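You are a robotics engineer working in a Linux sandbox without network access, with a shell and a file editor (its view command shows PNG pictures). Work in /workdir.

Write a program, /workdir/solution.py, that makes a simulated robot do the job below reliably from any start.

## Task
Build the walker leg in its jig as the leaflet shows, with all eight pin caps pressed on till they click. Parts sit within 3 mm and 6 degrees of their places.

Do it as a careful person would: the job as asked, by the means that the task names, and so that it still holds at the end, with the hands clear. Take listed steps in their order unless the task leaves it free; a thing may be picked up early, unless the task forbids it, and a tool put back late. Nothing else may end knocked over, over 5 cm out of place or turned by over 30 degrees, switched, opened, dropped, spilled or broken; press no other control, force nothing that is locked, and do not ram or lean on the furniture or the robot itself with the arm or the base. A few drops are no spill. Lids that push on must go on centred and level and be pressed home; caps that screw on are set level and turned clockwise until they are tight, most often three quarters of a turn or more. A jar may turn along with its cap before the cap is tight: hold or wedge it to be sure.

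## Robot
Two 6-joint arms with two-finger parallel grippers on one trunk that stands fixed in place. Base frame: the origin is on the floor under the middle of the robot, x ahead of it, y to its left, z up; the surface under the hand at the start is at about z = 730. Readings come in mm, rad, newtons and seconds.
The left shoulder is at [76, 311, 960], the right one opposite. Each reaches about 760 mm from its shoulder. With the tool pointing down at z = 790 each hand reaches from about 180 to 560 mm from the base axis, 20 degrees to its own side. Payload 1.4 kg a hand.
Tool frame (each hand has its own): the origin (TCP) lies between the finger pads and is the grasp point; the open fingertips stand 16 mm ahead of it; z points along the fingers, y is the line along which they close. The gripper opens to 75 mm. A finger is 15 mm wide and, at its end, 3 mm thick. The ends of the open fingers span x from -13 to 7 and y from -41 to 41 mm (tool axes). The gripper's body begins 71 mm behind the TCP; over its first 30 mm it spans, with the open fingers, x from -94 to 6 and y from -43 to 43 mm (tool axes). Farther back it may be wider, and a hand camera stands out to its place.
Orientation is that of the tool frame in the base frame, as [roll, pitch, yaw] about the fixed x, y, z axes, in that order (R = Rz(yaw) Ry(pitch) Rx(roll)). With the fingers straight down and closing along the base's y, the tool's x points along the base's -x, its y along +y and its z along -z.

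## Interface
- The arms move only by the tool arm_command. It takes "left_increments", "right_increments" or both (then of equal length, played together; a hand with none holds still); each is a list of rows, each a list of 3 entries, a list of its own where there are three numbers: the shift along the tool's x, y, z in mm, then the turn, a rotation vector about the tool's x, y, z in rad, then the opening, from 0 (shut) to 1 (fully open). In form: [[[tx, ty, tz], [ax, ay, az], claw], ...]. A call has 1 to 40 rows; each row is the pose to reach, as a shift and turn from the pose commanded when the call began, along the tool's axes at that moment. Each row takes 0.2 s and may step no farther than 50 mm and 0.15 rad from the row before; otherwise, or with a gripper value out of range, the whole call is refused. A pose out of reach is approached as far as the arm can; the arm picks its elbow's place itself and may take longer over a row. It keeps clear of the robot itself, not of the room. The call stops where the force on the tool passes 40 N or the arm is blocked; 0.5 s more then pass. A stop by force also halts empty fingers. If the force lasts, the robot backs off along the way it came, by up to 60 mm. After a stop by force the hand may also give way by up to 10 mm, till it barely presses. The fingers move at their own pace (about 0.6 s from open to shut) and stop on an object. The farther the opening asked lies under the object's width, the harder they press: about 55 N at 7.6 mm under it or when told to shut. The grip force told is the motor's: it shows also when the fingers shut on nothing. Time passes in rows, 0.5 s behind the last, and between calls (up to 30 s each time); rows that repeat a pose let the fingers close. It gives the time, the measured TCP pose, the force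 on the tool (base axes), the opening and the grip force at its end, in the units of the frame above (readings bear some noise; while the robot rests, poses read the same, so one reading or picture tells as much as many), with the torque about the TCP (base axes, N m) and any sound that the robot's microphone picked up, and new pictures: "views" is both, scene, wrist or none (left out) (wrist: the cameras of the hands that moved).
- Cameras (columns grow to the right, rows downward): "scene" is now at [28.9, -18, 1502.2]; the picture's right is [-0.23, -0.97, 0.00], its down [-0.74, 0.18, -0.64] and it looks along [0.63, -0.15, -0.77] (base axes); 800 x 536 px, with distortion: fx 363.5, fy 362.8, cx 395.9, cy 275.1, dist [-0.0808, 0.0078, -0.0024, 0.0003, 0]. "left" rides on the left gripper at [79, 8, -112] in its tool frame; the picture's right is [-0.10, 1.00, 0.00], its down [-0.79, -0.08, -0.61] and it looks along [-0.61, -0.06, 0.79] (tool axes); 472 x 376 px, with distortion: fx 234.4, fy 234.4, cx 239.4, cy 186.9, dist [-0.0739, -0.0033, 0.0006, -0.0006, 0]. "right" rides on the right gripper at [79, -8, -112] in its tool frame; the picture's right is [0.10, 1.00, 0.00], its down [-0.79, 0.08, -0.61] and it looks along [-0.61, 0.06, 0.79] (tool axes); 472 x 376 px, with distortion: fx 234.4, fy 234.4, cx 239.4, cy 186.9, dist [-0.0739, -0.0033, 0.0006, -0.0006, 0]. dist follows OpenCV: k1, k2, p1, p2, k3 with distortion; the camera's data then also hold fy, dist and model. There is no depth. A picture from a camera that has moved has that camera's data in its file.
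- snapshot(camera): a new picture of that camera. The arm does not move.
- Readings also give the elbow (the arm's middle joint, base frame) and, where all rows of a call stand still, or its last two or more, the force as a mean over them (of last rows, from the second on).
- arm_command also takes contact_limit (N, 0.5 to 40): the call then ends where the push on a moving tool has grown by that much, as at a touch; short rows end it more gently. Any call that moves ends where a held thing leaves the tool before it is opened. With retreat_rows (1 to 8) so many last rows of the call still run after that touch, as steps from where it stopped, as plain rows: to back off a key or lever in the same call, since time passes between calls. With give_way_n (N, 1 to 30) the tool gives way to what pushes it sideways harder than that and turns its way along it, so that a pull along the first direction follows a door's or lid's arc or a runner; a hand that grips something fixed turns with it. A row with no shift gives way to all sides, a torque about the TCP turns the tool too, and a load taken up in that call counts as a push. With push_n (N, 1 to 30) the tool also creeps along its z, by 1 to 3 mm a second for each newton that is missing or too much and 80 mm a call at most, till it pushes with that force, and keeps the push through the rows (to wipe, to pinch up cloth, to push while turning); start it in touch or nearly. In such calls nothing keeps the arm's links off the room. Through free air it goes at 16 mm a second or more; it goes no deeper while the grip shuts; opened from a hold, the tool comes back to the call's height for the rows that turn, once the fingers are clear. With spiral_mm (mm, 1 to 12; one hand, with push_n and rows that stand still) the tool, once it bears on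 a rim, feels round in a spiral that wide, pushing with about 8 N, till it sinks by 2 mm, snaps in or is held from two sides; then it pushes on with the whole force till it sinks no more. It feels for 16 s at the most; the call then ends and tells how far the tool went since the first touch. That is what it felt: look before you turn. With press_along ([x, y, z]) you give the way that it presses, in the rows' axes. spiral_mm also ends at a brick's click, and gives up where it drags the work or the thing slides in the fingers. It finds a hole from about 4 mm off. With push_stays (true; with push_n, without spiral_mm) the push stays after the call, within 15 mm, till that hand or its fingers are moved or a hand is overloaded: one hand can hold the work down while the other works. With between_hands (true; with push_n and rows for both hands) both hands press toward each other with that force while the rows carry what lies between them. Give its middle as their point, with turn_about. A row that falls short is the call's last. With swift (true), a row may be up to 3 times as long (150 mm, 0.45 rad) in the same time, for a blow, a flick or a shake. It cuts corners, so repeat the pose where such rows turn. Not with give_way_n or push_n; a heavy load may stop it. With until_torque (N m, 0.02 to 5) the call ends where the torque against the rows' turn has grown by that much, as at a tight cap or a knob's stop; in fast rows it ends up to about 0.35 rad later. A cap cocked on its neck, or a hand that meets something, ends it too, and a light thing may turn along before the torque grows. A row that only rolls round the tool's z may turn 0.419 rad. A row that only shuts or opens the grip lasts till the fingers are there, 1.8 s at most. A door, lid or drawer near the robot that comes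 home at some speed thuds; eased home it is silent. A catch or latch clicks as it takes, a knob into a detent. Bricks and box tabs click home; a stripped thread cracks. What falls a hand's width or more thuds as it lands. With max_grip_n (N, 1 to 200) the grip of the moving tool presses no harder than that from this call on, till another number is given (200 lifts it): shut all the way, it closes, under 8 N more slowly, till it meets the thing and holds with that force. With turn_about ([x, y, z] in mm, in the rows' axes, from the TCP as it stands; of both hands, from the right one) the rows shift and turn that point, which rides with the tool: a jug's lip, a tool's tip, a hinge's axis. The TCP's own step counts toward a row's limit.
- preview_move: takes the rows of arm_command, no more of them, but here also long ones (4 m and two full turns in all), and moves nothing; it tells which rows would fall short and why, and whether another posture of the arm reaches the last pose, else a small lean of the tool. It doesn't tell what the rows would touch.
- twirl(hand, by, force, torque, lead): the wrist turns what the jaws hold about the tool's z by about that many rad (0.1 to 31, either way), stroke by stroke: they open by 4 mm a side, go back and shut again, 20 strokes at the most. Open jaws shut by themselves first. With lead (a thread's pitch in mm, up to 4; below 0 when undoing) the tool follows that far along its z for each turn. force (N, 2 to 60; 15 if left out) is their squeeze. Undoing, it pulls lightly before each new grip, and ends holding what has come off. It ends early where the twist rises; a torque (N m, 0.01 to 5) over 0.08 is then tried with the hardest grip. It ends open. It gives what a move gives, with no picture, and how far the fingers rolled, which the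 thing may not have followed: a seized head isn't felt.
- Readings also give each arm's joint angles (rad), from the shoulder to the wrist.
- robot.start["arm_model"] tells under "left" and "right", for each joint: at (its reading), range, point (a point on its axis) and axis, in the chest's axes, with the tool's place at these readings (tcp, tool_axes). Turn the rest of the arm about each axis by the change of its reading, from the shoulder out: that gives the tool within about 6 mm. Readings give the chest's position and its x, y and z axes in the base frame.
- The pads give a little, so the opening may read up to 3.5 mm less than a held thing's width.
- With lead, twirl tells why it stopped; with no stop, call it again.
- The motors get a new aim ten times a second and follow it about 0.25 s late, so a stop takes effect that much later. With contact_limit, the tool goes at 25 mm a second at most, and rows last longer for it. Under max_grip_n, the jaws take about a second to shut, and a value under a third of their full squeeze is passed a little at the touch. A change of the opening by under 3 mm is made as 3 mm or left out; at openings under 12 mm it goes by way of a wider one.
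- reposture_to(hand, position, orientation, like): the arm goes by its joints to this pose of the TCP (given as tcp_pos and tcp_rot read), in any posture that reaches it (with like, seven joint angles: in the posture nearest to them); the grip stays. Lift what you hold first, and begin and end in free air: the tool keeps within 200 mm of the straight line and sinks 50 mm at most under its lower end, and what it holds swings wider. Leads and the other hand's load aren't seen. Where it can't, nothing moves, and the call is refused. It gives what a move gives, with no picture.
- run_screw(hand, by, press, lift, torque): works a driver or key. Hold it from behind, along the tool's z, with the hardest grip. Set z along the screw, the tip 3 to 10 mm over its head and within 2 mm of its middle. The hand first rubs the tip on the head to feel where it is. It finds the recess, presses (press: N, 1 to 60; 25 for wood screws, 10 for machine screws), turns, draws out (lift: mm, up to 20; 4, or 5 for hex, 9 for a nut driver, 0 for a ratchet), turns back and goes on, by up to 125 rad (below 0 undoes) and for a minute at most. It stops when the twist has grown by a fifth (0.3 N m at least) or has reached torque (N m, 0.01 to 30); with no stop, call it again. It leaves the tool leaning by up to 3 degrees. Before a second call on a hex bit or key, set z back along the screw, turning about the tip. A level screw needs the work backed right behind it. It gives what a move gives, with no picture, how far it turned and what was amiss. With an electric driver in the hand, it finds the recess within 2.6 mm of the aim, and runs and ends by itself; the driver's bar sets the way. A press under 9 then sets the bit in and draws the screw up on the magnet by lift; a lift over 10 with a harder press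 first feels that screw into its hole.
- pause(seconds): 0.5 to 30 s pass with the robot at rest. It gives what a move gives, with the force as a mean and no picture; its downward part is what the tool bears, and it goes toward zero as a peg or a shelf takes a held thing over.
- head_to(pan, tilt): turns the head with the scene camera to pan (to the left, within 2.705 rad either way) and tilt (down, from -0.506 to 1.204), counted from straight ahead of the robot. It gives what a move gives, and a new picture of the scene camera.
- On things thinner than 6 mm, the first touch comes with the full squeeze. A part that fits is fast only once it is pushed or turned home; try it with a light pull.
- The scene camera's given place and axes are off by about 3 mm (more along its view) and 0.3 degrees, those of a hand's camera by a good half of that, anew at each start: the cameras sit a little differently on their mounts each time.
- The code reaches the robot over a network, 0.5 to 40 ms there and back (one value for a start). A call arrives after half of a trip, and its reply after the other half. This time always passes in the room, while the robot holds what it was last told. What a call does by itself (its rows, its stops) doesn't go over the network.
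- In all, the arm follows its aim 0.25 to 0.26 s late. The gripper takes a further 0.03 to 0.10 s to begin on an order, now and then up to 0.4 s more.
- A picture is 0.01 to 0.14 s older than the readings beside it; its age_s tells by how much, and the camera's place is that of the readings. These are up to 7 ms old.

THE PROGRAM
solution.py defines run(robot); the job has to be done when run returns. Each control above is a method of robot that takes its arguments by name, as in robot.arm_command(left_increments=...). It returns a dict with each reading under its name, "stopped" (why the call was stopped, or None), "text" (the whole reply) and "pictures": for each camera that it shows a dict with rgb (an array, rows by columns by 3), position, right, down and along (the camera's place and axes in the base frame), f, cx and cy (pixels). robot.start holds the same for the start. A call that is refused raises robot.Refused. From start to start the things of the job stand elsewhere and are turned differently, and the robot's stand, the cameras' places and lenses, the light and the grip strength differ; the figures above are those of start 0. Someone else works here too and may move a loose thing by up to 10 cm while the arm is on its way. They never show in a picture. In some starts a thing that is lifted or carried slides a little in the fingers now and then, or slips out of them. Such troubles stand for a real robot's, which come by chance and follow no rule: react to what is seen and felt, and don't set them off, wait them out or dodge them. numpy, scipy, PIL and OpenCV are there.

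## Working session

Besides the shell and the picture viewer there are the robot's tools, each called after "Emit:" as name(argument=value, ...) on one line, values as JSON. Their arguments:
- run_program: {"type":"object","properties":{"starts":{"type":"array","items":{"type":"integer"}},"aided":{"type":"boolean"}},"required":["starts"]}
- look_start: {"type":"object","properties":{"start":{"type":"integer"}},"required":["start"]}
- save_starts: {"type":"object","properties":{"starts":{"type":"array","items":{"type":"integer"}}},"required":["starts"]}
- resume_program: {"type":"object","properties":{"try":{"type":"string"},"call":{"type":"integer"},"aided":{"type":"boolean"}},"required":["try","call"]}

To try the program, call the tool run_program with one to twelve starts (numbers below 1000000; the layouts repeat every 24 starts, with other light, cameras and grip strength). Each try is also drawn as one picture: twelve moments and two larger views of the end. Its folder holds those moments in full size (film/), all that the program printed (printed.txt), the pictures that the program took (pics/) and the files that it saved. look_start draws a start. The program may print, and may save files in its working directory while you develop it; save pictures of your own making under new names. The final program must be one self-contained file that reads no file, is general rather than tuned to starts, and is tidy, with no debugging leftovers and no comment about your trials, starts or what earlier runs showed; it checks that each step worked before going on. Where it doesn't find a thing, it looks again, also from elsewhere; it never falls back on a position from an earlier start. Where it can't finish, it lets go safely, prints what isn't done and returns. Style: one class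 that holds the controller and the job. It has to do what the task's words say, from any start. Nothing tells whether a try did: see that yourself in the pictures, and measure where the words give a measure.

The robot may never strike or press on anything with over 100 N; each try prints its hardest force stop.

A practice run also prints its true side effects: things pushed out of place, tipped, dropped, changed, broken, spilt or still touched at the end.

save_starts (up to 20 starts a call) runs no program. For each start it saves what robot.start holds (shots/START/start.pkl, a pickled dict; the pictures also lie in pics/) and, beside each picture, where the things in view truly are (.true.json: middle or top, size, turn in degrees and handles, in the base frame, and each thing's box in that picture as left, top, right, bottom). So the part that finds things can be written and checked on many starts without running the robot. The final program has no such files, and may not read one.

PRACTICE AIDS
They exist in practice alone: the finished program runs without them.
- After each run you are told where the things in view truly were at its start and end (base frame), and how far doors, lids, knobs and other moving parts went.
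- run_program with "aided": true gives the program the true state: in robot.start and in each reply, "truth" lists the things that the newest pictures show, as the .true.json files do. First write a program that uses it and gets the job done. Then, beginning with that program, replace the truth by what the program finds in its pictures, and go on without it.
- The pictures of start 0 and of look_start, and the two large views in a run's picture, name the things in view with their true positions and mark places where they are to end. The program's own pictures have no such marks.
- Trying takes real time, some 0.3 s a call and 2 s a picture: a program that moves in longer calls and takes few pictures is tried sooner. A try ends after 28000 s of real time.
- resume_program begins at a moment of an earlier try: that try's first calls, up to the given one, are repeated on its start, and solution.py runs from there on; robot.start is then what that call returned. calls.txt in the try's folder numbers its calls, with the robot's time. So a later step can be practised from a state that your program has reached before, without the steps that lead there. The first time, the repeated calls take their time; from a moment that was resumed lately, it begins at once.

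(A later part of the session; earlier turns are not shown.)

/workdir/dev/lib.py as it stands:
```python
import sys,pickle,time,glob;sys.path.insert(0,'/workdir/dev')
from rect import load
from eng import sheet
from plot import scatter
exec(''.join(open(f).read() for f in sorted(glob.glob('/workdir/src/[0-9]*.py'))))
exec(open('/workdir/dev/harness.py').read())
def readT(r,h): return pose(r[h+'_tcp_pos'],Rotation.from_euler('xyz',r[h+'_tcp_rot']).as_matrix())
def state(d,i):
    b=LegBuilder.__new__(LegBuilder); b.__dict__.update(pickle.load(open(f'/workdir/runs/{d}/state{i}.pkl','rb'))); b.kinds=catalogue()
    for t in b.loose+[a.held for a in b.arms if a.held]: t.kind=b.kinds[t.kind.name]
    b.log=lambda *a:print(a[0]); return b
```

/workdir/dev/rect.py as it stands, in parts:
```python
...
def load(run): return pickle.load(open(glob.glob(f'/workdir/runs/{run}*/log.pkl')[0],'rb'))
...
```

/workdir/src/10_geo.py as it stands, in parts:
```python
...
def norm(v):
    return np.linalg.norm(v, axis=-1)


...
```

View /tmp/m.png

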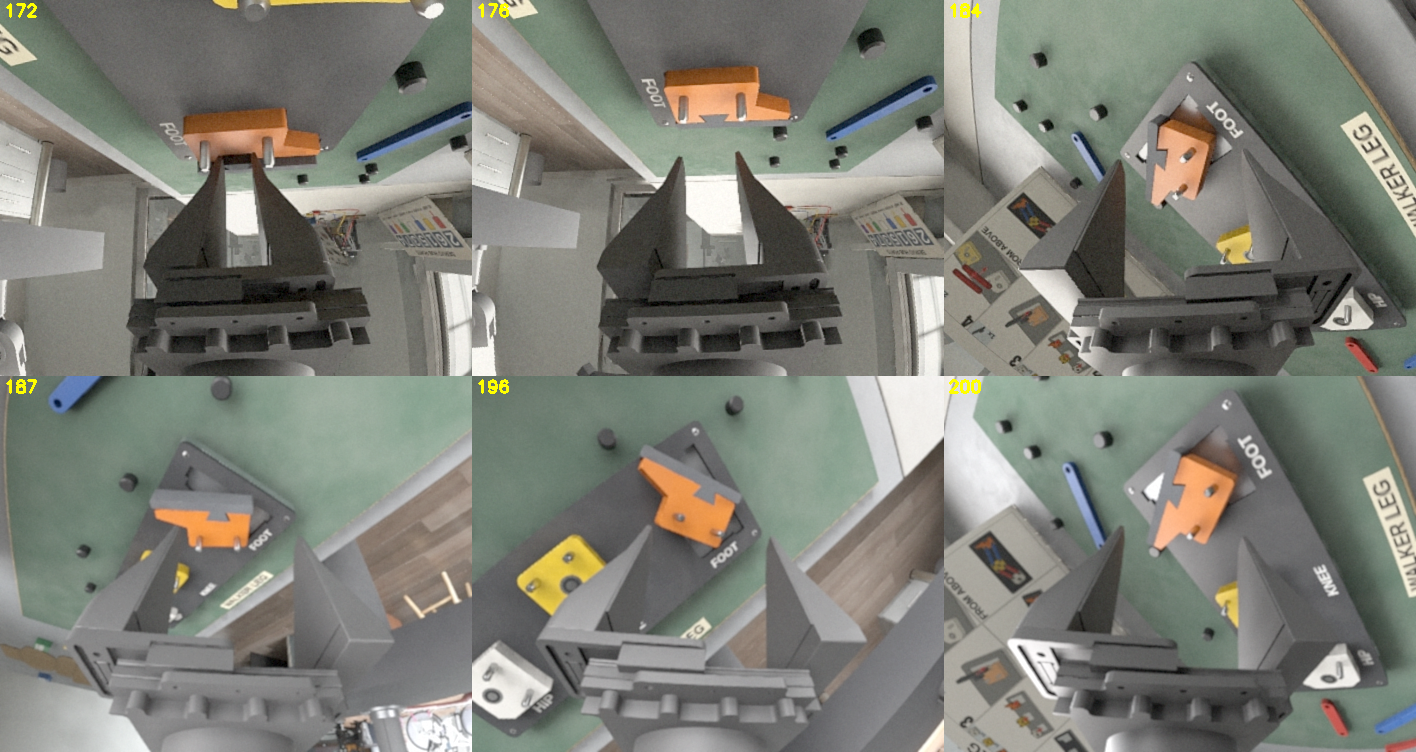

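```bash
cd /workdir; cat src/60_arms.py; python3 - <<'E'
import pickle,numpy as np
L,V=pickle.load(open('runs/027_start24/log.pkl','rb'))
for i in range(176,185):
    n,k,r=L[i]
    if n=='arm_command':
        rows=k.get('left_increments') or k.get('right_increments')
        print(i,len(rows),[np.round(rows[j][0],1).tolist()+[round(rows[j][2],2)] for j in (0,1,-1)],r['left_tcp_pos'],r['left_tcp_rot'],r['left_contact_force'],r['left_gripper_width'],r['stopped'],r.get('heard'))
E
```

```text
class Setback(Exception):
    """A step did not work out; the part has to be looked for again."""


class Missing(Setback):
    """A whole search found no part of the wanted kind."""


class LegBuilder:
    """Controls both arms and does the job."""

    def __init__(self, robot):
        self.robot = robot
        self.arms = [Record(name=name, side=side, error=ERROR_MEAN.copy(), doubt=np.diag(ERROR_SPREAD ** 2), q=None,
                            lag=0.0, trail=np.zeros(6), claw=1.0, held=None, calibrated=False, parked=False)
                     for name, side in (('left', 1), ('right', -1))]
        self.heard = ''
        self.note(robot.start)
        for arm in self.arms:
            arm.aim = arm.q
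            arm.mount = inv(forward(arm.side, arm.q)) @ make_view(robot.start['pictures'][arm.name]).T
        self.kinds, self.seats = catalogue(), seats_of_leg()
        self.jig, self.jig_doubt = None, np.zeros(3)
        self.board = self.rough_board = None
        self.bare = np.zeros(CELLS.shape[:2], bool)  # where the board was seen to be empty
        self.loose, self.leads = [], []  # parts that were made out, and places where there may be one
        self.shunned, self.regrasps = [], 0  # tool poses at which a step failed; parts laid down since a seat was filled
        self.upset = set()  # kinds of which a part may lie any way up
        self.busy, self.unheard = None, 0  # the arm at work; caps that sit on their pins but gave no click

    # ------------------------------------------------------------ readings

    def note(self, reply):
        """Takes in the readings of a reply."""
        for arm in self.arms:
            read = pose(reply[arm.name + '_tcp_pos'], Rotation.from_euler('xyz', reply[arm.name + '_tcp_rot']).as_matrix())
            q = inverse(arm.side, read)
            moved = np.zeros(6) if arm.q is None else q - arm.q
            arm.lag = np.clip(arm.lag - moved[0], -SHOULDER_PLAY, SHOULDER_PLAY)
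            keep = np.ones(30)
            keep[REST] = np.exp(-norm(moved) / 0.5)
            arm.error *= keep
            arm.doubt = arm.doubt * np.outer(keep, keep) + np.diag((1 - keep ** 2) * ERROR_SPREAD ** 2)
            arm.q, arm.load, arm.width = q, gravity(arm.side, q), reply[arm.name + '_gripper_width']
        self.heard += str(reply.get('heard') or '')
        return reply

    def tool(self, arm, error=None):
        """Where the tool truly is."""
        return true_tool(arm.side, arm.q + np.r_[arm.lag, np.zeros(5)], arm.error if error is None else error, arm.load)

    def camera(self, arm, error=None):
        error = arm.error if error is None else error
        return self.tool(arm, error) @ nudged(arm.mount, error[MOUNT])

    def grip(self, arm):
        """The held part's pose in the tool's frame."""
        return nudged(arm.mount, arm.error[MOUNT]) @ arm.held.seen

    def carried(self, arm):
        return self.camera(arm) @ arm.held.seen

    # ------------------------------------------------------------ moving

    def joints(self, arm, T):
        load = gravity(arm.side, joints_for(arm.side, T, arm.error))
        return joints_for(arm.side, T, arm.error, load) - np.r_[arm.lag, np.zeros(5)]

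    def steer(self, arm, T, force=np.zeros(3), point=None):
        """The joint aim that holds the tool at T while it exerts a force at a point."""
        q = self.joints(arm, T)
        aim = inverse(arm.side, nudged(forward(arm.side, q), arm.trail))
        return aim if point is None else aim + leverage(arm.side, q, point) @ force / STIFFNESS

    def play(self, arm, steps, pressing=False):
        """Moves through the steps, each a joint aim and the least number of rows to get there; tells whether all were in reach."""
        aims, arm.parked = [arm.aim], False
        for goal, rows in steps:
            goal = np.clip(goal, LIMITS[0] + 0.004, LIMITS[1] - 0.004)
            joints = np.linspace(aims[-1], goal, 9)
            path = forward(arm.side, joints)
            strides = np.array([gap(A, B) for A, B in zip(path, path[1:])]) * 8
            need = max(norm(strides[:, :3]).max() / 42, norm(strides[:, 3:]).max() / 0.13, np.abs(goal - aims[-1]).max() / 0.14,
                       8 * np.abs(np.diff(stretch(joints))).max())
            aims += list(np.linspace(aims[-1], goal, max(rows, int(need) + 1) + 1)[1:])
        aims = np.array(aims[1:])
        while len(aims):
            rows = inv(forward(arm.side, arm.aim)) @ forward(arm.side, aims[:40])
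            turns = Rotation.from_matrix(rows[:, :3, :3]).as_rotvec()
            count = np.argmax(np.r_[norm(turns), 4] > 2.8)
            increments = [[T[:3, 3].tolist(), turn.tolist(), float(arm.claw)] for T, turn in zip(rows[:count], turns)]
            reply = self.note(self.robot.arm_command(**{arm.name + '_increments': increments}, views='none'))
            if reply['stopped']:
                arm.aim = arm.q
                raise Setback(reply['stopped'])
            if short := re.search(r'out of reach.*?row (\d+)', reply['text']):
                self.log('OUT OF REACH ' + reply['text'][short.start():][:150].replace('\n', ' | '))
                arm.aim = [arm.aim, *aims][int(short[1]) - 1] if pressing else arm.q
                return False
            arm.aim, aims = aims[count - 1], aims[count:]
        return True

    def move(self, arm, T, rows=1):
        arm.trail = np.zeros(6)
        self.play(arm, [(self.joints(arm, T), rows)])

    def lower(self, arm, T, height):
        """Comes down slowly to a height over T, and learns by how much the tool trails its aim."""
        goal = self.steer(arm, nudged(T, height * slant(arm.side, self.as_read(arm, T))))
        far = norm(gap(forward(arm.side, arm.aim), forward(arm.side, goal))[:3])
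        brisk = [(goal + (arm.aim - goal) * 9 / far, int(far / 14))] if far > 14 else []
        self.play(arm, brisk + [(goal, 3)])
        arm.trail = gap(forward(arm.side, arm.q), forward(arm.side, arm.aim))

    def hover(self, arm, T, height):
        """Travels to over T and comes down to a height."""
        self.travel(arm, nudged(T, (height + 17) * slant(arm.side, self.as_read(arm, T))))
        self.lower(arm, T, height)

    def lift(self, arm, height, rows=4):
        """Goes straight up, and a little toward the shoulder where the arm would be stretched."""
        tool = self.tool(arm)
        up = shifted(tool, height * unit(Z - tool[2, 1] * tool[:3, 1] * (arm.held is None)))
        goals = shifted(up, np.arange(20)[:, None] * unit((shoulder(arm.side) - tool[:3, 3]) * [1, 1, 0]))
        bent = joints_for(arm.side, goals, arm.error, arm.load)[:, 2] > min(arm.q[2], STRETCHED)
        self.move(arm, goals[bent.argmax() if bent.any() else -1], rows)

    def as_read(self, arm, T):
        return forward(arm.side, self.joints(arm, T))

    def set_opening(self, arm, width, rows=3):
        arm.claw = np.clip(width / OPEN, 0, 1)
        self.play(arm, [(arm.aim, rows)])

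    def travel(self, arm, T):
        """Goes up as far as need be, across and down to T."""
        def truly(q):
            return stand(arm.side, arm.error) @ forward(arm.side, q + arm.error[OFFSET] + arm.error[SAG] * arm.load)

        end, relief = self.joints(arm, T), self.relief(floor=BOARD + 24)
        q = np.linspace(arm.q, end, int(np.abs(end - arm.q).max() / 0.1) + 2)
        line, lift = truly(q), np.zeros((len(q), 3))
        load = apply(self.grip(arm), arm.held.kind.body.points[::4]) if arm.held else np.zeros((1, 3))
        least = min(20, *trunk_gap(line[[0, -1]]))
        for _ in range(4):
            poses = truly(q)
            room = np.minimum(np.min(hand_room(relief, poses, arm.width), 0), headroom(relief.blunt, apply(poses, load)))
            want = np.c_[np.maximum(least - trunk_gap(poses), 0), np.zeros(len(q)), np.clip(28 - room, 0, 120)]
            if want.max() < 3:
                break
            lift += cv2.dilate(want, np.ones((5, 1), np.uint8))
            q = np.clip(joints_for(arm.side, shifted(line, lift), arm.error, arm.load), LIMITS[0] + 0.03, LIMITS[1] - 0.03)
        arm.trail = np.zeros(6)
        self.play(arm, [(aim, 1) for aim in (*q[int(lift[0, 2] == 0):], end)])
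        if norm(gap(forward(arm.side, arm.q), forward(arm.side, end))[:3]) > 30:
            arm.aim = arm.q
            raise Setback('the arm did not get there')

    def park(self, arm):
        if not arm.parked:
            self.travel(arm, pose([250, 480 * arm.side, 980], tool_turn(0)))
            arm.parked = True
177 25 [[10.2, 0.9, 5.8, 0.0], [12.6, -2.4, 5.5, 0.0], [11.8, -14.2, 11.9, 0.0]] [413.8, -150.6, 820.0] [-2.609, 0.014, -2.279] [-3.8, 5.5, 0.5] 0.0 None None
178 4 [[2.2, 0.5, 8.5, 0.0], [3.0, 0.8, 11.4, 0.0], [4.5, 1.7, 17.1, 0.0]] [416.7, -157.9, 800.6] [-2.66, 0.005, -2.299] [-4.9, 6.1, 1.7] 0.0 None None
180 3 [[0.5, -3.0, 0.9, 0.0], [0.9, -6.0, 1.7, 0.0], [1.4, -8.9, 2.5, 0.0]] [421.5, -165.1, 803.5] [-2.62, 0.001, -2.321] [0.8, -1.0, 0.2] 0.0 None None
181 3 [[-0.4, -0.0, 2.7, 0.0], [-0.9, -0.1, 5.4, 0.0], [-1.3, -0.0, 8.1, 0.0]] [424.9, -165.3, 795.6] [-2.623, -0.009, -2.326] [-3.5, 2.7, 0.9] 0.0 None None
182 14 [[-0.1, 1.5, 2.2, 0.0], [-0.3, 2.9, 4.4, 0.0], [-1.5, 13.8, 12.3, 0.0]] [425.6, -169.2, 791.2] [-2.639, -0.016, -2.337] [-6.7, 8.5, 4.4] 0.0 None None
183 4 [[-0.1, -1.6, -12.7, 1.0], [-0.3, -2.8, -25.4, 1.0], [-0.7, -3.7, -50.6, 1.0]] [410.1, -147.7, 819.9] [-2.664, -0.023, -2.327] [6.2, -7.0, -1.7] 75.0 None None
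```

```bash
cd /workdir; python3 dev/vw.py 027_start24 176 179 184 sc=1 cols=3 o=1
```

```text
(no output)
```

View /tmp/m.png

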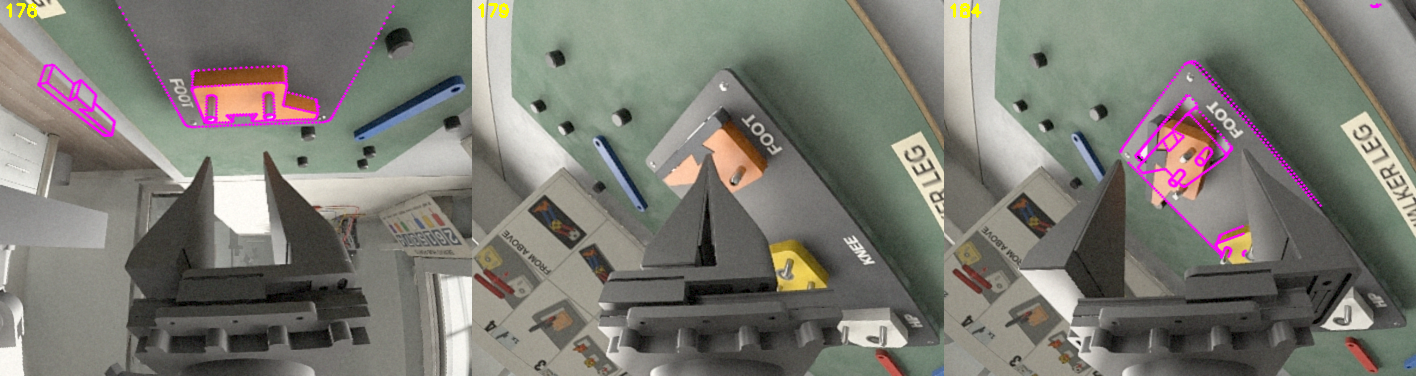

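```bash
cd /workdir; sed -n '183,200p;246,275p' runs/027_start24/dbg.txt | cut -c1-150; python3 dev/vw.py 027_start24 412 414 sc=2 cols=2 o=1 crop=60,30,420,300
```

```text
388 stock sole [482.  83.] jig 0.73 n272 chi4: cap[544.   3.]0.69/0 cap[525.  85.]0.61/0 cap[396.  70.]0.39/89 
390 stock sole [632.  82.] jig 0.59 n44 chi0: cap[525.  86.]0.57/0 
390 SETBACK no sole was found 
391   judge sole 0.00 0.00 0.00 n0 jig 0.62 n44 chi0 like 0.00 [0.0 0.0 0.0|0.00 0.00 0.00]
398   poked [-6.2 2.5 -10.6|0.95 1.21 0.12]
400   judge sole 0.32 0.31 0.35 n116 jig 0.42 n454 chi37 like 0.98 [0.3 -0.5 0.2|0.50 0.09 -0.37]
403   judge sole 0.15 0.23 0.23 n168 jig 0.45 n580 chi5 like 1.00 [0.7 -2.3 8.2|-2.08 0.49 0.52]
409   poked [-6.7 -2.1 -12.9|-0.29 1.55 -0.38]
412   judge sole 0.38 0.37 0.34 n115 jig 0.50 n646 chi7 like 1.00 [-0.4 0.8 0.4|-0.80 -1.69 -0.13]
412 DONE sole 
414   judge hip 0.86 0.86 n71 jig 0.44 n766 chi1 like 1.00 [-0.3 -0.3 0.3|0.60 -0.16 0.11]
414   judge knee 0.73 0.73 n169 jig 0.44 n766 chi1 like 0.87 [0.2 -0.0 0.4|0.55 -0.32 0.14]
414   judge foot 0.36 0.30 n127 jig 0.44 n766 chi1 like 0.00 [-2.1 0.3 -0.4|-0.05 -1.76 -0.41]
414   judge sole 0.48 0.22 0.14 n39 jig 0.44 n766 chi1 like 1.00 [-0.1 2.1 -2.1|-1.04 -0.04 0.19]
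417 stock thigh [462. 199.] jig 0.72 n528 chi6: thigh[462. 199.]0.72/0 cap[403. 234.]0.30/0 cap[459. 237.]0.31/0 shin[378. 203.]0.73/0 thigh[462. 199.
417 SHOVE thigh [462. 199.] by [ 0 50  0] left 
420   refind 0.80 [0.5 0.8 0.4|-0.03 0.39 -0.09]
422   refind 0.86 [0.7 0.1 0.6|-0.02 0.23 0.08]
512   pushed way 0 jig 0.37 n583 chi2 grip 0.73 [-0.7 -1.0 1.1|0.04 0.04 -0.34]
516   judge shin 0.76 0.70 0.54 n128 jig 0.42 n742 chi7 like 0.95 [-0.2 0.0 0.2|2.18 -0.30 -0.19]
516 DONE shin 
519 stock shin [394.  64.] jig 0.54 n1198 chi2: shin[355.  82.]0.67/90 
519 PICK shin [355.  82.] left cost 15.4 lean 7 w 8 LAY 
522   refind 0.81 [0.6 0.2 0.4|0.22 0.58 0.18]
524   refind 0.79 [-0.0 -0.4 0.4|0.24 0.35 0.00]
525   at 18 [0.2 -0.5 -0.7|-0.16 -0.16 0.17]
528   grip 0.73 w 7.0 [-0.6 0.0 -0.5|0.20 0.18 0.26]
528 LAY [ 400. -297.  749.] cost 13.5 
540 stock shin [ 400. -300.] jig 0.35 n506 chi8: cap[ 501. -316.]0.53/0 shin[ 401. -299.]0.65/0 cap[ 490. -232.]0.67/90 shin[ 401. -299.]0.65/0 
540 PICK shin [ 401. -299.] right cost 1.4 lean 0 w 14 seat 
543   refind 0.77 [0.6 0.6 0.3|0.00 0.04 0.25]
545   refind 0.79 [-0.5 0.3 -0.3|0.01 0.11 -0.01]
546   at 18 [2.3 0.7 -0.3|0.31 -0.46 0.03]
549   slid? 0.45 -> 0.76 [-1.5 0.0 -2.8|-0.01 0.32 0.10]
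549   grip 0.76 w 12.9 [-1.5 0.0 -2.8|-0.01 0.32 0.10]
549 SEAT [54. 19.] cost 0.0 lean 1 
553   hover 13 jig 0.28 n649 grip 0.70 [1.0 0.3 12.4|1.39 0.14 -0.48]
556 regained jig 0.44 n667 chi4 
560   hover 13 jig 0.27 n642 grip 0.69 [1.3 -1.6 12.5|0.90 -0.13 -0.76]
563 regained jig 0.46 n672 chi3 
563 SETBACK the jig cannot be seen from over the seat 
564 SEAT [54. 19.] cost 1.8 lean 1 
568   hover 13 jig 0.28 n651 grip 0.71 [3.0 -0.7 15.0|1.06 -0.37 -1.14]
571 regained jig 0.45 n665 chi5 
575   hover 13 jig 0.27 n666 grip 0.74 [-0.1 -1.5 10.4|0.97 0.03 -0.59]
578 regained jig 0.45 n672 chi4 
578 SETBACK the jig cannot be seen from over the seat 
579 SEAT [54. 19.] cost 3.5 lean 1 
```

View /tmp/m.png

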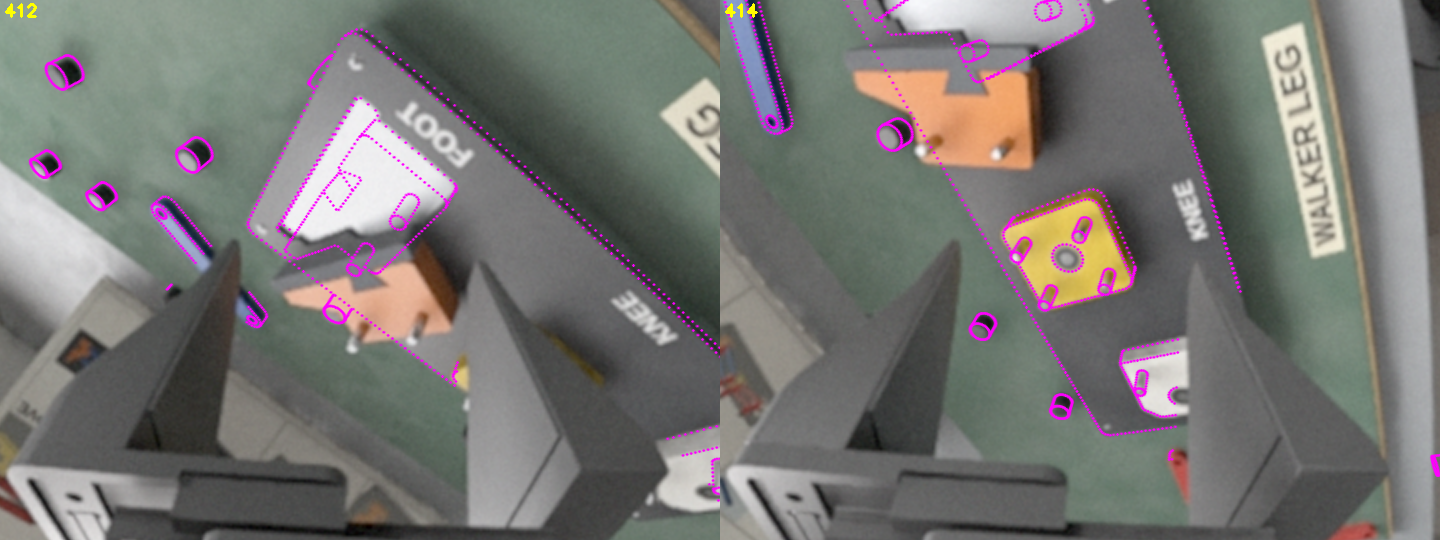

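```bash
cd /workdir; cat src/20_shapes.py | head -100; grep -n "CREDIBLE\|CONVINCING\|def likeness\|def tints" -A1 src/30_vision.py src/45_survey.py | head -60; python3 - <<'E'
import re,glob,numpy as np,collections
D=collections.defaultdict(list)
for f in sorted(glob.glob('runs/02[0-7]*/dbg.txt')+glob.glob('runs/019*/dbg.txt')):
    for l in open(f):
        m=re.match(r'(\d+)\s+judge (\w+) ([\d. ]+) n(\d+) .*like ([\d.]+) \[(.*)\|',l)
        if m:
            s=max(map(float,m[3].split())); off=np.array(list(map(float,m[6].split())))
            D[m[2]].append((s,int(m[4]),float(m[5]),np.linalg.norm(off),f[5:-8],m[1]))
for k,v in D.items():
    v=[x for x in v if x[1]>25 and x[3]<3.5]
    s=np.array([x[0] for x in v]); lk=np.array([x[2] for x in v])
    print(k,len(v),'score',np.percentile(s,[0,1,3,10,50]).round(2),'like',np.percentile(lk,[0,1,3,10,50]).round(2))
    print('   ',[(x[0],x[2],x[4][1:].replace('_start','/'),x[5]) for x in sorted(v)[:7]])
    print('   ',[(x[0],x[2],x[4][1:].replace('_start','/'),x[5]) for x in sorted(v,key=lambda x:x[2])[:4]])
E
```

```text
# ---------------------------------------------------------------- shapes

def circle(x, y, r, n=24):
    a = np.arange(n) * 2 * np.pi / n
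    return np.c_[x + 1.004 * r * np.cos(a), y + 1.004 * r * np.sin(a)]


def outline(*corners):
    """A polygon; a corner given with a third number is rounded with that radius."""
    points = []
    for i, corner in enumerate(corners):
        p = np.array(corner[:2], float)
        if len(corner) == 2:
            points.append(p)
            continue
        a, b = unit(corners[i - 1][:2] - p), unit(corners[(i + 1) % len(corners)][:2] - p)
        points += [p + corner[2] * (a * (1 - np.sin(t)) + b * (1 - np.cos(t))) for t in np.linspace(0, np.pi / 2, 6)]
    return np.array(points)


def rounded(x, y, r):
    return outline((-x, -y, r), (x, -y, r), (x, y, r), (-x, y, r))


def chamfered(x, y, c):
    return outline((c - x, -y), (x, -y), (x, y), (c - x, y), (-x, y - c), (-x, c - y))


def shape(prisms, marks=(), step=2.0, tone=0):
    """Edge samples of a body made of prisms (rings, bottom, top, weight) with drawn marks (ring, height).

    The first ring of a prism is its outside, the others are holes. With tone, the top is known to be
    darker than the floors of the holes and brighter than the walls.
    """
    rows = []

    def edge(a, b, left, right, sharp, weight, tones=(0, 0)):
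        length = norm(b - a)
        n = max(1, int(length / step + 0.37))
        rows.extend(np.r_[a + u * (b - a), (b - a) / length, left, right, sharp, weight * min(1, length / n / step), tones]
                    for u in (np.arange(n) + 0.5) / n)

    for rings, bottom, top, weight in prisms:
        for hole, ring in enumerate(rings if weight else ()):
            ends = np.roll(ring, -1, 0)
            normals = np.cross(np.c_[unit(ends - ring), np.zeros(len(ring))], Z)
            for a, b, n, before in zip(ring, ends, normals, np.roll(normals, 1, 0)):
                edge(np.r_[a, top], np.r_[b, top], n, Z, True, weight, (-tone, tone * (hole > 0)))
                edge(np.r_[a, bottom], np.r_[b, bottom], n, -Z, True, weight, (tone, 0))
                edge(np.r_[a, bottom], np.r_[a, top], n, before, n @ before < 0.85, weight)
    for ring, z in marks:
        for a, b in zip(ring, np.roll(ring, -1, 0)):
            edge(np.r_[a, z], np.r_[b, z], Z, Z, True, 1)
    A = np.array(rows)
    walls = [(np.vstack(rings), np.vstack([np.roll(r, -1, 0) for r in rings]), bottom, top) for rings, bottom, top, _ in prisms]
    corners = [np.vstack([np.c_[rings[0], np.full(len(rings[0]), z)] for z in (bottom, top)]) for rings, bottom, top, _ in prisms]
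    return Record(points=A[:, :3], tangents=A[:, 3:6], left=A[:, 6:9], right=A[:, 9:12], sharp=A[:, 12] > 0,
                  weights=A[:, 13], tones=A[:, 14:], walls=walls, corners=corners, hull=np.vstack(corners))


def block(ring, pins, marks=()):
    return shape([([ring], 0, 16, 1)] + [([circle(x, y, 3, 16)], 16, 30.7, 0.4) for x, y in pins], marks)


def link(span):
    a = np.linspace(-np.pi / 2, np.pi / 2, 11)
    end = np.c_[span / 2 + 7 * np.cos(a), 7 * np.sin(a)]
    return shape([([np.vstack([end, -end])] + [circle(x, 0, 3.5, 16)[::-1] for x in (-span / 2, span / 2)], 0, 8, 1)])


# The leg as the leaflet shows it, in the jig's frame.
POCKET_FLOOR, JIG_TOP, BLOCK_TOP, LINK_TOP, PIN_TOP = 13.0, 18.0, 29.0, 37.0, 45.0
SEATS = {'hip': (-102.5, -11), 'knee': (-4, 15), 'foot': (106, 1.5), 'sole': (126, 2)}
PINS = {'hip': [(13.5, -17), (13.5, 17)], 'knee': [(-15, -17), (-15, 17), (15, -17), (15, 17)],
        'foot': [(-9, -29.5), (-9, 4.5)]}
FOOT_POCKET = outline((85.5, -38.5, 3), (125.7, -38.5), (125.7, -40.9), (135.9, -40.9), (135.9, 44.9), (125.7, 44.9),
                      (125.7, 41.5), (118.7, 41.5), (108.1, 16.5), (85.5, 16.5, 3))
POCKETS = [chamfered(25, 27.5, 9.3) + SEATS['hip'], rounded(26.5, 27.5, 6.7) + SEATS['knee'], FOOT_POCKET]
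SHAPES = {
    'board': shape([([rounded(*BOARD_SIZE / 2, 1)], TABLE - BOARD, 0, 1)], step=5),
    'jig': shape([([rounded(150, 59, 6)] + [ring[::-1] for ring in POCKETS], POCKET_FLOOR, JIG_TOP, 1),
                  ([rounded(150, 59, 6)], 0, POCKET_FLOOR, 0)], step=3, tone=1),
    'hip': block(chamfered(24.5, 27, 9), PINS['hip'], [(circle(-9.5, 0, 8), 16)]),
    'knee': block(rounded(26, 27, 6), PINS['knee'], [(circle(0, 0, 8), 16)]),
    'foot': block(outline((-20, -39.5, 3), (20, -39.5, 3), (20, -19.3), (10.6, -23.05), (10.6, -1.95), (20, -5.7),
                          (20, 39.5), (13, 39.5), (2.3, 14.5), (-20, 14.5, 3)), PINS['foot']),
    'sole': shape([([outline((0.4, -42), (9, -42, 2), (9, 42, 2), (0.4, 42), (0.4, -7), (-9, -3), (-9, -23), (0.4, -19))], 0, 16, 1)]),
    'thigh': link(np.hypot(70, 26)),
    'shin': link(np.hypot(86, 26)),
    'cap': shape([([circle(0, 0, 6.8)], 0, 11.3, 1)], step=1.0),
}
src/45_survey.py:8:CREDIBLE = {'hip': 0.52, 'knee': 0.52, 'foot': 0.5, 'sole': 0.36, 'thigh': 0.38, 'shin': 0.38, 'cap': 0.38}
src/45_survey.py:9:CONVINCING = 0.2  # by so much in all the merits of a part's sightings have to pass what is credible
src/45_survey.py-10-FOOTPRINTS = {'hip': (42, 42), 'knee': (42, 42), 'foot': (54, 30), 'sole': (70, 10), 'thigh': (76, 9), 'shin': (90, 9)}
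--
src/45_survey.py:13:def tints(rgb):
src/45_survey.py-14-    """Brightness, greenness and warmth of colours, on a logarithmic scale."""
--
src/45_survey.py:22:def likeness(tint, name):
src/45_survey.py-23-    """How well tints agree with the colour of a kind of part."""
--
src/45_survey.py:280:    if best and kind.name != 'cap' and 0.2 < best.merit < CREDIBLE[kind.name] + 0.25:
src/45_survey.py-281-        fits.append(propped(view, best, platforms, others))
hip 88 score [0.64 0.71 0.73 0.77 0.86] like [0.44 0.49 0.56 0.61 0.99]
    [(0.64, 0.93, '25/60', '590'), (0.72, 1.0, '25/70', '43'), (0.73, 0.69, '25/70', '546'), (0.73, 0.96, '25/45', '567'), (0.73, 1.0, '27/28', '61'), (0.73, 1.0, '25/70', '147'), (0.73, 0.99, '27/28', '208')]
    [(0.96, 0.44, '25/70', '254'), (0.87, 0.5, '25/62', '284'), (0.86, 0.52, '27/39', '334'), (0.9, 0.59, '25/18', '285')]
knee 88 score [0.59 0.61 0.68 0.73 0.81] like [0.4  0.42 0.46 0.48 0.72]
    [(0.59, 0.51, '25/68', '291'), (0.61, 0.51, '25/16', '247'), (0.67, 0.93, '25/16', '149'), (0.68, 0.49, '25/45', '323'), (0.69, 0.48, '25/67', '329'), (0.71, 0.48, '25/23', '300'), (0.71, 0.91, '25/60', '256')]
    [(0.78, 0.4, '27/24', '65'), (0.77, 0.42, '27/19', '123'), (0.76, 0.44, '27/39', '702'), (0.79, 0.47, '25/23', '70')]
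foot 91 score [0.25 0.27 0.4  0.77 0.85] like [0.   0.21 0.26 0.45 0.69]
    [(0.25, 0.77, '25/23', '124'), (0.27, 0.65, '25/23', '102'), (0.36, 0.0, '27/24', '414'), (0.42, 0.62, '25/23', '127'), (0.67, 0.93, '25/15', '167'), (0.75, 0.5, '25/15', '295'), (0.75, 0.55, '27/39', '334')]
    [(0.36, 0.0, '27/24', '414'), (0.81, 0.23, '26/40', '761'), (0.86, 0.24, '26/47', '520'), (0.92, 0.27, '25/55', '556')]
sole 116 score [0.17 0.23 0.36 0.55 0.7 ] like [0.32 0.33 0.35 0.41 0.86]
    [(0.17, 0.96, '27/24', '297'), (0.21, 0.63, '27/24', '306'), (0.34, 0.41, '27/24', '184'), (0.35, 0.98, '27/24', '400'), (0.38, 1.0, '27/24', '412'), (0.47, 0.38, '25/68', '164'), (0.48, 1.0, '27/24', '414')]
    [(0.7, 0.32, '27/24', '176'), (0.81, 0.33, '25/70', '254'), (0.8, 0.35, '25/62', '284'), (0.7, 0.35, '27/19', '656')]
thigh 130 score [0.17 0.19 0.22 0.64 0.81] like [0.09 0.22 0.26 0.67 0.88]
    [(0.17, 0.23, '27/34', '303'), (0.19, 0.09, '27/34', '299'), (0.19, 0.22, '27/34', '304'), (0.19, 0.23, '27/34', '305'), (0.23, 0.27, '27/34', '297'), (0.57, 0.85, '27/34', '297'), (0.59, 0.91, '27/34', '359')]
    [(0.19, 0.09, '27/34', '299'), (0.19, 0.22, '27/34', '304'), (0.17, 0.23, '27/34', '303'), (0.19, 0.23, '27/34', '305')]
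shin 126 score [0.21 0.39 0.61 0.69 0.82] like [0.41 0.49 0.56 0.66 0.88]
    [(0.21, 0.6, '27/24', '860'), (0.32, 0.63, '27/24', '856'), (0.6, 0.74, '27/39', '702'), (0.61, 0.62, '26/40', '761'), (0.61, 0.72, '25/67', '530'), (0.64, 0.68, '27/34', '658'), (0.66, 0.9, '27/34', '359')]
    [(0.87, 0.41, '25/16', '457'), (0.69, 0.49, '27/24', '862'), (0.87, 0.49, '27/34', '271'), (0.86, 0.55, '25/41', '558')]
```

```bash
cd /workdir; python3 - <<'E'
import pickle,numpy as np
L,V=pickle.load(open('runs/027_start24/log.pkl','rb'))
for i in (77,78,79,80,99,100):
    n,k,r=L[i]
    if n=='arm_command':
        side='left' if k.get('left_increments') else 'right'
        rows=k[side+'_increments']
        print(i,side,len(rows),np.round(rows[-1][0]),np.round(rows[-1][1],2),r[side+'_tcp_pos'],r[side+'_tcp_rot'],r[side+'_joint angles'] if side+'_joint angles' in r else '', r['stopped'], r['text'][:200].replace('\n','|'))
E
grep -c "did not get there" runs/02[0-7]*/dbg.txt | grep -v ":0"; cat src/45_survey.py | sed -n 1,140p
```

```text
77 left 34 [ 156.    9. -132.] [-0.11  0.01  0.12] [469.9, -7.8, 798.2] [2.988, 0.796, -2.482] [0.819, 1.395, 0.0, 0.372, 1.503, 2.37, 1.597] None t: 149.7|left_tcp_pos: [469.9, -7.8, 798.2]|left_tcp_rot: [2.988, 0.796, -2.482]|left_contact_force: [3.6, -2.8, 1.8]|left_moment: [0.01, 0.09, 0.01]|left_gripper_width: 38.6|left_grasp_force: 55.1|le
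78 left 3 [1. 1. 1.] [-0. -0.  0.] [470.8, -6.3, 798.0] [2.993, 0.796, -2.475] [0.815, 1.36, 0.0, 0.44, 1.463, 2.37, 1.595] None t: 150.8|left_tcp_pos: [470.8, -6.3, 798.0]|left_tcp_rot: [2.993, 0.796, -2.475]|left_contact_force: [1.4, -2.8, 4.2]|left_moment: [-0.14, 0.03, 0.03]|left_gripper_width: 38.6|left_grasp_force: 55.1|l
79 left 7 [-33.  12. -30.] [ 0.01  0.   -0.01] [462.8, 3.7, 824.9] [2.955, 0.794, -2.503] [0.813, 1.262, 0.0, 0.534, 1.492, 2.372, 1.593] None t: 152.8|left_tcp_pos: [462.8, 3.7, 824.9]|left_tcp_rot: [2.955, 0.794, -2.503]|left_contact_force: [-1.6, 0.8, -1.3]|left_moment: [0.02, -0.06, -0.01]|left_gripper_width: 38.6|left_grasp_force: 54.7|
80 left 36 [ 185. -138. -179.] [ 1.29 -0.13  1.22] [376.4, -272.4, 808.5] [3.079, 0.759, 2.103] [1.087, 1.251, 0.0, 0.679, 0.456, 1.669, 0.035] None t: 166.5|left_tcp_pos: [376.4, -272.4, 808.5]|left_tcp_rot: [3.079, 0.759, 2.103]|left_contact_force: [-1.3, 1.1, 1.4]|left_moment: [0.09, 0.0, 0.04]|left_gripper_width: 38.6|left_grasp_force: 54.7|le
99 right 35 [79. 42. 63.] [ 0.22 -1.19  1.22] [502.3, -83.9, 840.6] [2.822, 0.48, -1.744] [0.342, 1.295, 0.0, 0.346, 1.569, 1.005, -1.155] None t: 210.1|left_tcp_pos: [252.5, 482.3, 980.2]|left_tcp_rot: [3.107, -0.033, -3.119]|left_contact_force: [-0.8, -0.7, 0.3]|left_moment: [0.02, 0.04, 0.04]|left_gripper_width: 51.7|left_grasp_force: 0.0|
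100 right 40 [-29.  63. -23.] [0.19 0.35 0.06] [452.1, -68.8, 889.2] [3.025, 0.136, -1.728] [0.541, 0.932, 0.0, 0.817, 1.396, 1.391, -0.881] None t: 218.8|left_tcp_pos: [252.4, 482.4, 980.3]|left_tcp_rot: [3.107, -0.033, -3.119]|left_contact_force: [1.5, -0.4, -0.1]|left_moment: [0.0, -0.01, 0.03]|left_gripper_width: 51.7|left_grasp_force: 0.1|
runs/026_start40/dbg.txt:1
runs/027_start24/dbg.txt:2


# ---------------------------------------------------------------- finding things on the table

CELL = 2.0
CELLS = grid(np.arange(130, 860, CELL), np.arange(-750, 750, CELL)).reshape(-1, 750, 2)
HUES = {'knee': (0.36, 0.17), 'foot': (0.08, 0.14), 'thigh': (-0.38, 0.17), 'shin': (np.pi, 0.4)}
CREDIBLE = {'hip': 0.52, 'knee': 0.52, 'foot': 0.5, 'sole': 0.36, 'thigh': 0.38, 'shin': 0.38, 'cap': 0.38}
CONVINCING = 0.2  # by so much in all the merits of a part's sightings have to pass what is credible
FOOTPRINTS = {'hip': (42, 42), 'knee': (42, 42), 'foot': (54, 30), 'sole': (70, 10), 'thigh': (76, 9), 'shin': (90, 9)}


def tints(rgb):
    """Brightness, greenness and warmth of colours, on a logarithmic scale."""
    return np.log(np.float32(rgb) + 8) @ np.float32([(1 / 3, -0.5, 1), (1 / 3, 1, 0), (1 / 3, -0.5, -1)])


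def ramp(value, low, high):
    return np.clip((value - low) / (high - low), 0, 1)


def likeness(tint, name):
    """How well tints agree with the colour of a kind of part."""
    vivid = norm(tint[..., 1:])
    if name not in HUES:
        return ramp(vivid, 0.45, 0.25)
    hue, spread = HUES[name]
    off = np.angle((tint[..., 2] + 1j * tint[..., 1]) * np.exp(-1j * hue))
    return ramp(vivid, 0.3, 0.7) * np.exp(-0.5 * (off / spread) ** 2)


def greenness(tint):
    return ramp(tint[..., 1], 0.07, 0.14) * (np.abs(tint[..., 2]) < 0.4)


def window(board, xy, reach):
    """Cells about a place, in rows along the board's sides."""
    u, v = (np.arange(-r, r + 1, CELL) for r in np.broadcast_to(reach, 2))
    return (xy + grid(u, v) @ board[:2, :2].T).reshape(len(u), len(v), 2)


def from_above(view, cells, z):
    """The picture's tints over the cells at a height, which cells it shows, and their pixels."""
    points = np.dstack([cells, np.full(cells.shape[:2], z)])
    pixels = np.float32(project(view, points))
    shown = at(view.free, pixels) & (unit(points - view.T[:3, 3]) @ view.T[:3, 2] > 0.58)
    return tints(cv2.remap(view.rgb, pixels, None, cv2.INTER_LINEAR)), shown, pixels


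def beyond(T, size, xy):
    """How far places lie beyond the sides of a rectangle about a pose, along each of its axes."""
    return np.abs((xy - T[:2, 3]) @ T[:2, :2]) - np.divide(size, 2)


def stencil(size, yaw):
    reach = np.ceil(norm(np.array(size)) / 2 / CELL) * CELL
    line = np.arange(-reach, reach + 1, CELL)
    return np.float32(ramp(-beyond(pose(R=about(2, yaw)), size, grid(line, line)), -CELL / 2, CELL / 2).prod(-1)).reshape(len(line), -1)


def best_rectangle(weights, size, z):
    """The pose of the rectangle that covers the most weight, and the mean weight under it."""
    def best(yaws):
        sums = [cv2.filter2D(np.float32(weights), -1, stencil(size, yaw), borderType=cv2.BORDER_CONSTANT) for yaw in yaws]
        k = np.argmax([s.max() for s in sums])
        return yaws[k], sums[k]

    yaw, sums = best(best(np.arange(0, np.pi, np.pi / 18))[0] + np.linspace(-0.1, 0.1, 17))
    return pose((*CELLS[sums > sums.max() - 0.5].mean(0), z), about(2, yaw)), sums.max() * CELL ** 2 / np.prod(size)


def levelled(T, z):
    return pose((*T[:2, 3], z), about(2, np.arctan2(T[1, 0], T[0, 0])))


def find_board(view):
    tint, shown, _ = from_above(view, CELLS, BOARD)
    board, share = best_rectangle((greenness(tint) - 0.3) * shown, BOARD_SIZE, BOARD)
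    return board if share > 0.15 else None


def find_jig(view, board, built):
    """The jig's pose as the head camera shows it, or None."""
    tint, shown, _ = from_above(view, CELLS, BOARD + 10)
    weights = np.where((beyond(board, BOARD_SIZE, CELLS).max(-1) < 0) & shown, 0.6 - greenness(tint), 0)
    T, share = best_rectangle(weights, JIG_SIZE, BOARD)
    prior = belief((5, 5, 0.3), (0.002, 0.002, 0.03))
    found = max((fit(view, built, T @ pose(R=about(2, yaw)), prior, (3, 3) + FINE) for yaw in (0, np.pi)), key=lambda f: f.score)
    return levelled(found.T, BOARD) if share > 0.25 and found.score > 0.2 else None


def silhouette(view, bodies, grow=0):
    """The pixels that the bodies, each a (shape, pose), cover."""
    mask = np.zeros(view.free.shape, np.uint8)
    for body, T in bodies:
        for corners in body.corners:
            lower, upper = np.split(project(view, apply(T, corners)), 2)
            for polygon in (lower, upper, *np.stack([lower, upper, np.roll(upper, 1, 0), np.roll(lower, 1, 0)], 1)):
                fill(mask, polygon)
    return (cv2.dilate if grow > 0 else cv2.erode)(mask, disc(abs(grow))) > 0


def oddness(tint, shown):
    """How much each cell differs both from its row and from its column, as the long edges of board and table do not."""
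    differences = []
    for axis in (0, 1):
        padded = np.pad(np.where(shown[..., None], tint, np.inf), [(48, 48) if i == axis else (0, 0) for i in range(3)], constant_values=np.inf)
        line = np.sort([np.take(padded, k + np.arange(tint.shape[axis]), axis) for k in range(0, 97, 6)], 0)
        ground = np.take_along_axis(line, np.isfinite(line).sum(0)[None] // 2 % 17, 0)[0]
        differences.append(norm((tint - ground) * [1, 3, 1]))
    return ramp(np.minimum(*differences), 0.06, 0.22) * shown


def find_leads(view, cells, board, standing, names):
    """Places where a picture suggests loose parts of these kinds, the likeliest first."""
    tint, shown, pixels = from_above(view, cells, BOARD + 7)
    tint = cv2.GaussianBlur(tint, (0, 0), 0.6)
    shown &= ~at(silhouette(view, standing, 2), pixels)
    vivid = cv2.dilate(np.uint8(norm(tint[..., 1:]) > 0.55), disc(3)) > 0
    green = np.float32(greenness(tint) * (shown & ~vivid))[..., None] + 1e-4
    lighter, greener, _ = np.moveaxis(tint - cv2.GaussianBlur(green * tint, (0, 0), 20) / cv2.GaussianBlur(green, (0, 0), 20)[..., None], -1, 0)
    grey = oddness(tint, shown) * ramp(-greener, 0.03, 0.09) * ~vivid if {'hip', 'sole'} & set(names) else 0
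    shade = {'hip': grey * ramp(lighter, 0, 0.3), 'sole': grey * ramp(lighter, 0.8, 0.45)}
    leads = []
    for name in names:
        if name == 'cap':
            light = cv2.GaussianBlur(tint[..., 0], (0, 0), 1.2)
            ring = np.sort([np.roll(light, np.round(7.5 * about(2, a)[:2, 0]).astype(int), (0, 1)) for a in np.arange(12) * np.pi / 6], 0)
            score = (np.minimum(ring[1] - light, 0.7) * 1.4 + 0.1 * (ring[6] - light)) * likeness(cv2.blur(tint, (5, 5)), name)
            score *= ramp(cv2.blur(lighter, (3, 3)), 0.3, -0.1)
        else:
            match, size = np.float32(likeness(tint, name) * shade.get(name, 1) * shown), FOOTPRINTS[name]
            score = np.full(match.shape, -1.0)
            for yaw in np.arange(0, np.pi, np.pi / (4 if size[1] > 20 else 14)):
                core, near, far = (stencil(np.add(size, grow), yaw) for grow in (0, 26, 44))
                core, near, far = ((cv2.filter2D(match, -1, k, borderType=cv2.BORDER_CONSTANT), k.sum()) for k in (core, near, far))
                score = np.maximum(score, core[0] / core[1] - 1.5 * (far[0] - near[0]) / (far[1] - near[1]))
        score = score * shown * ramp(beyond(board, BOARD_SIZE, cells).max(-1), 140, 40)
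        peaks = score * (score >= cv2.dilate(score, disc(5)))
        for _ in range(14 if name == 'cap' else 5):
```

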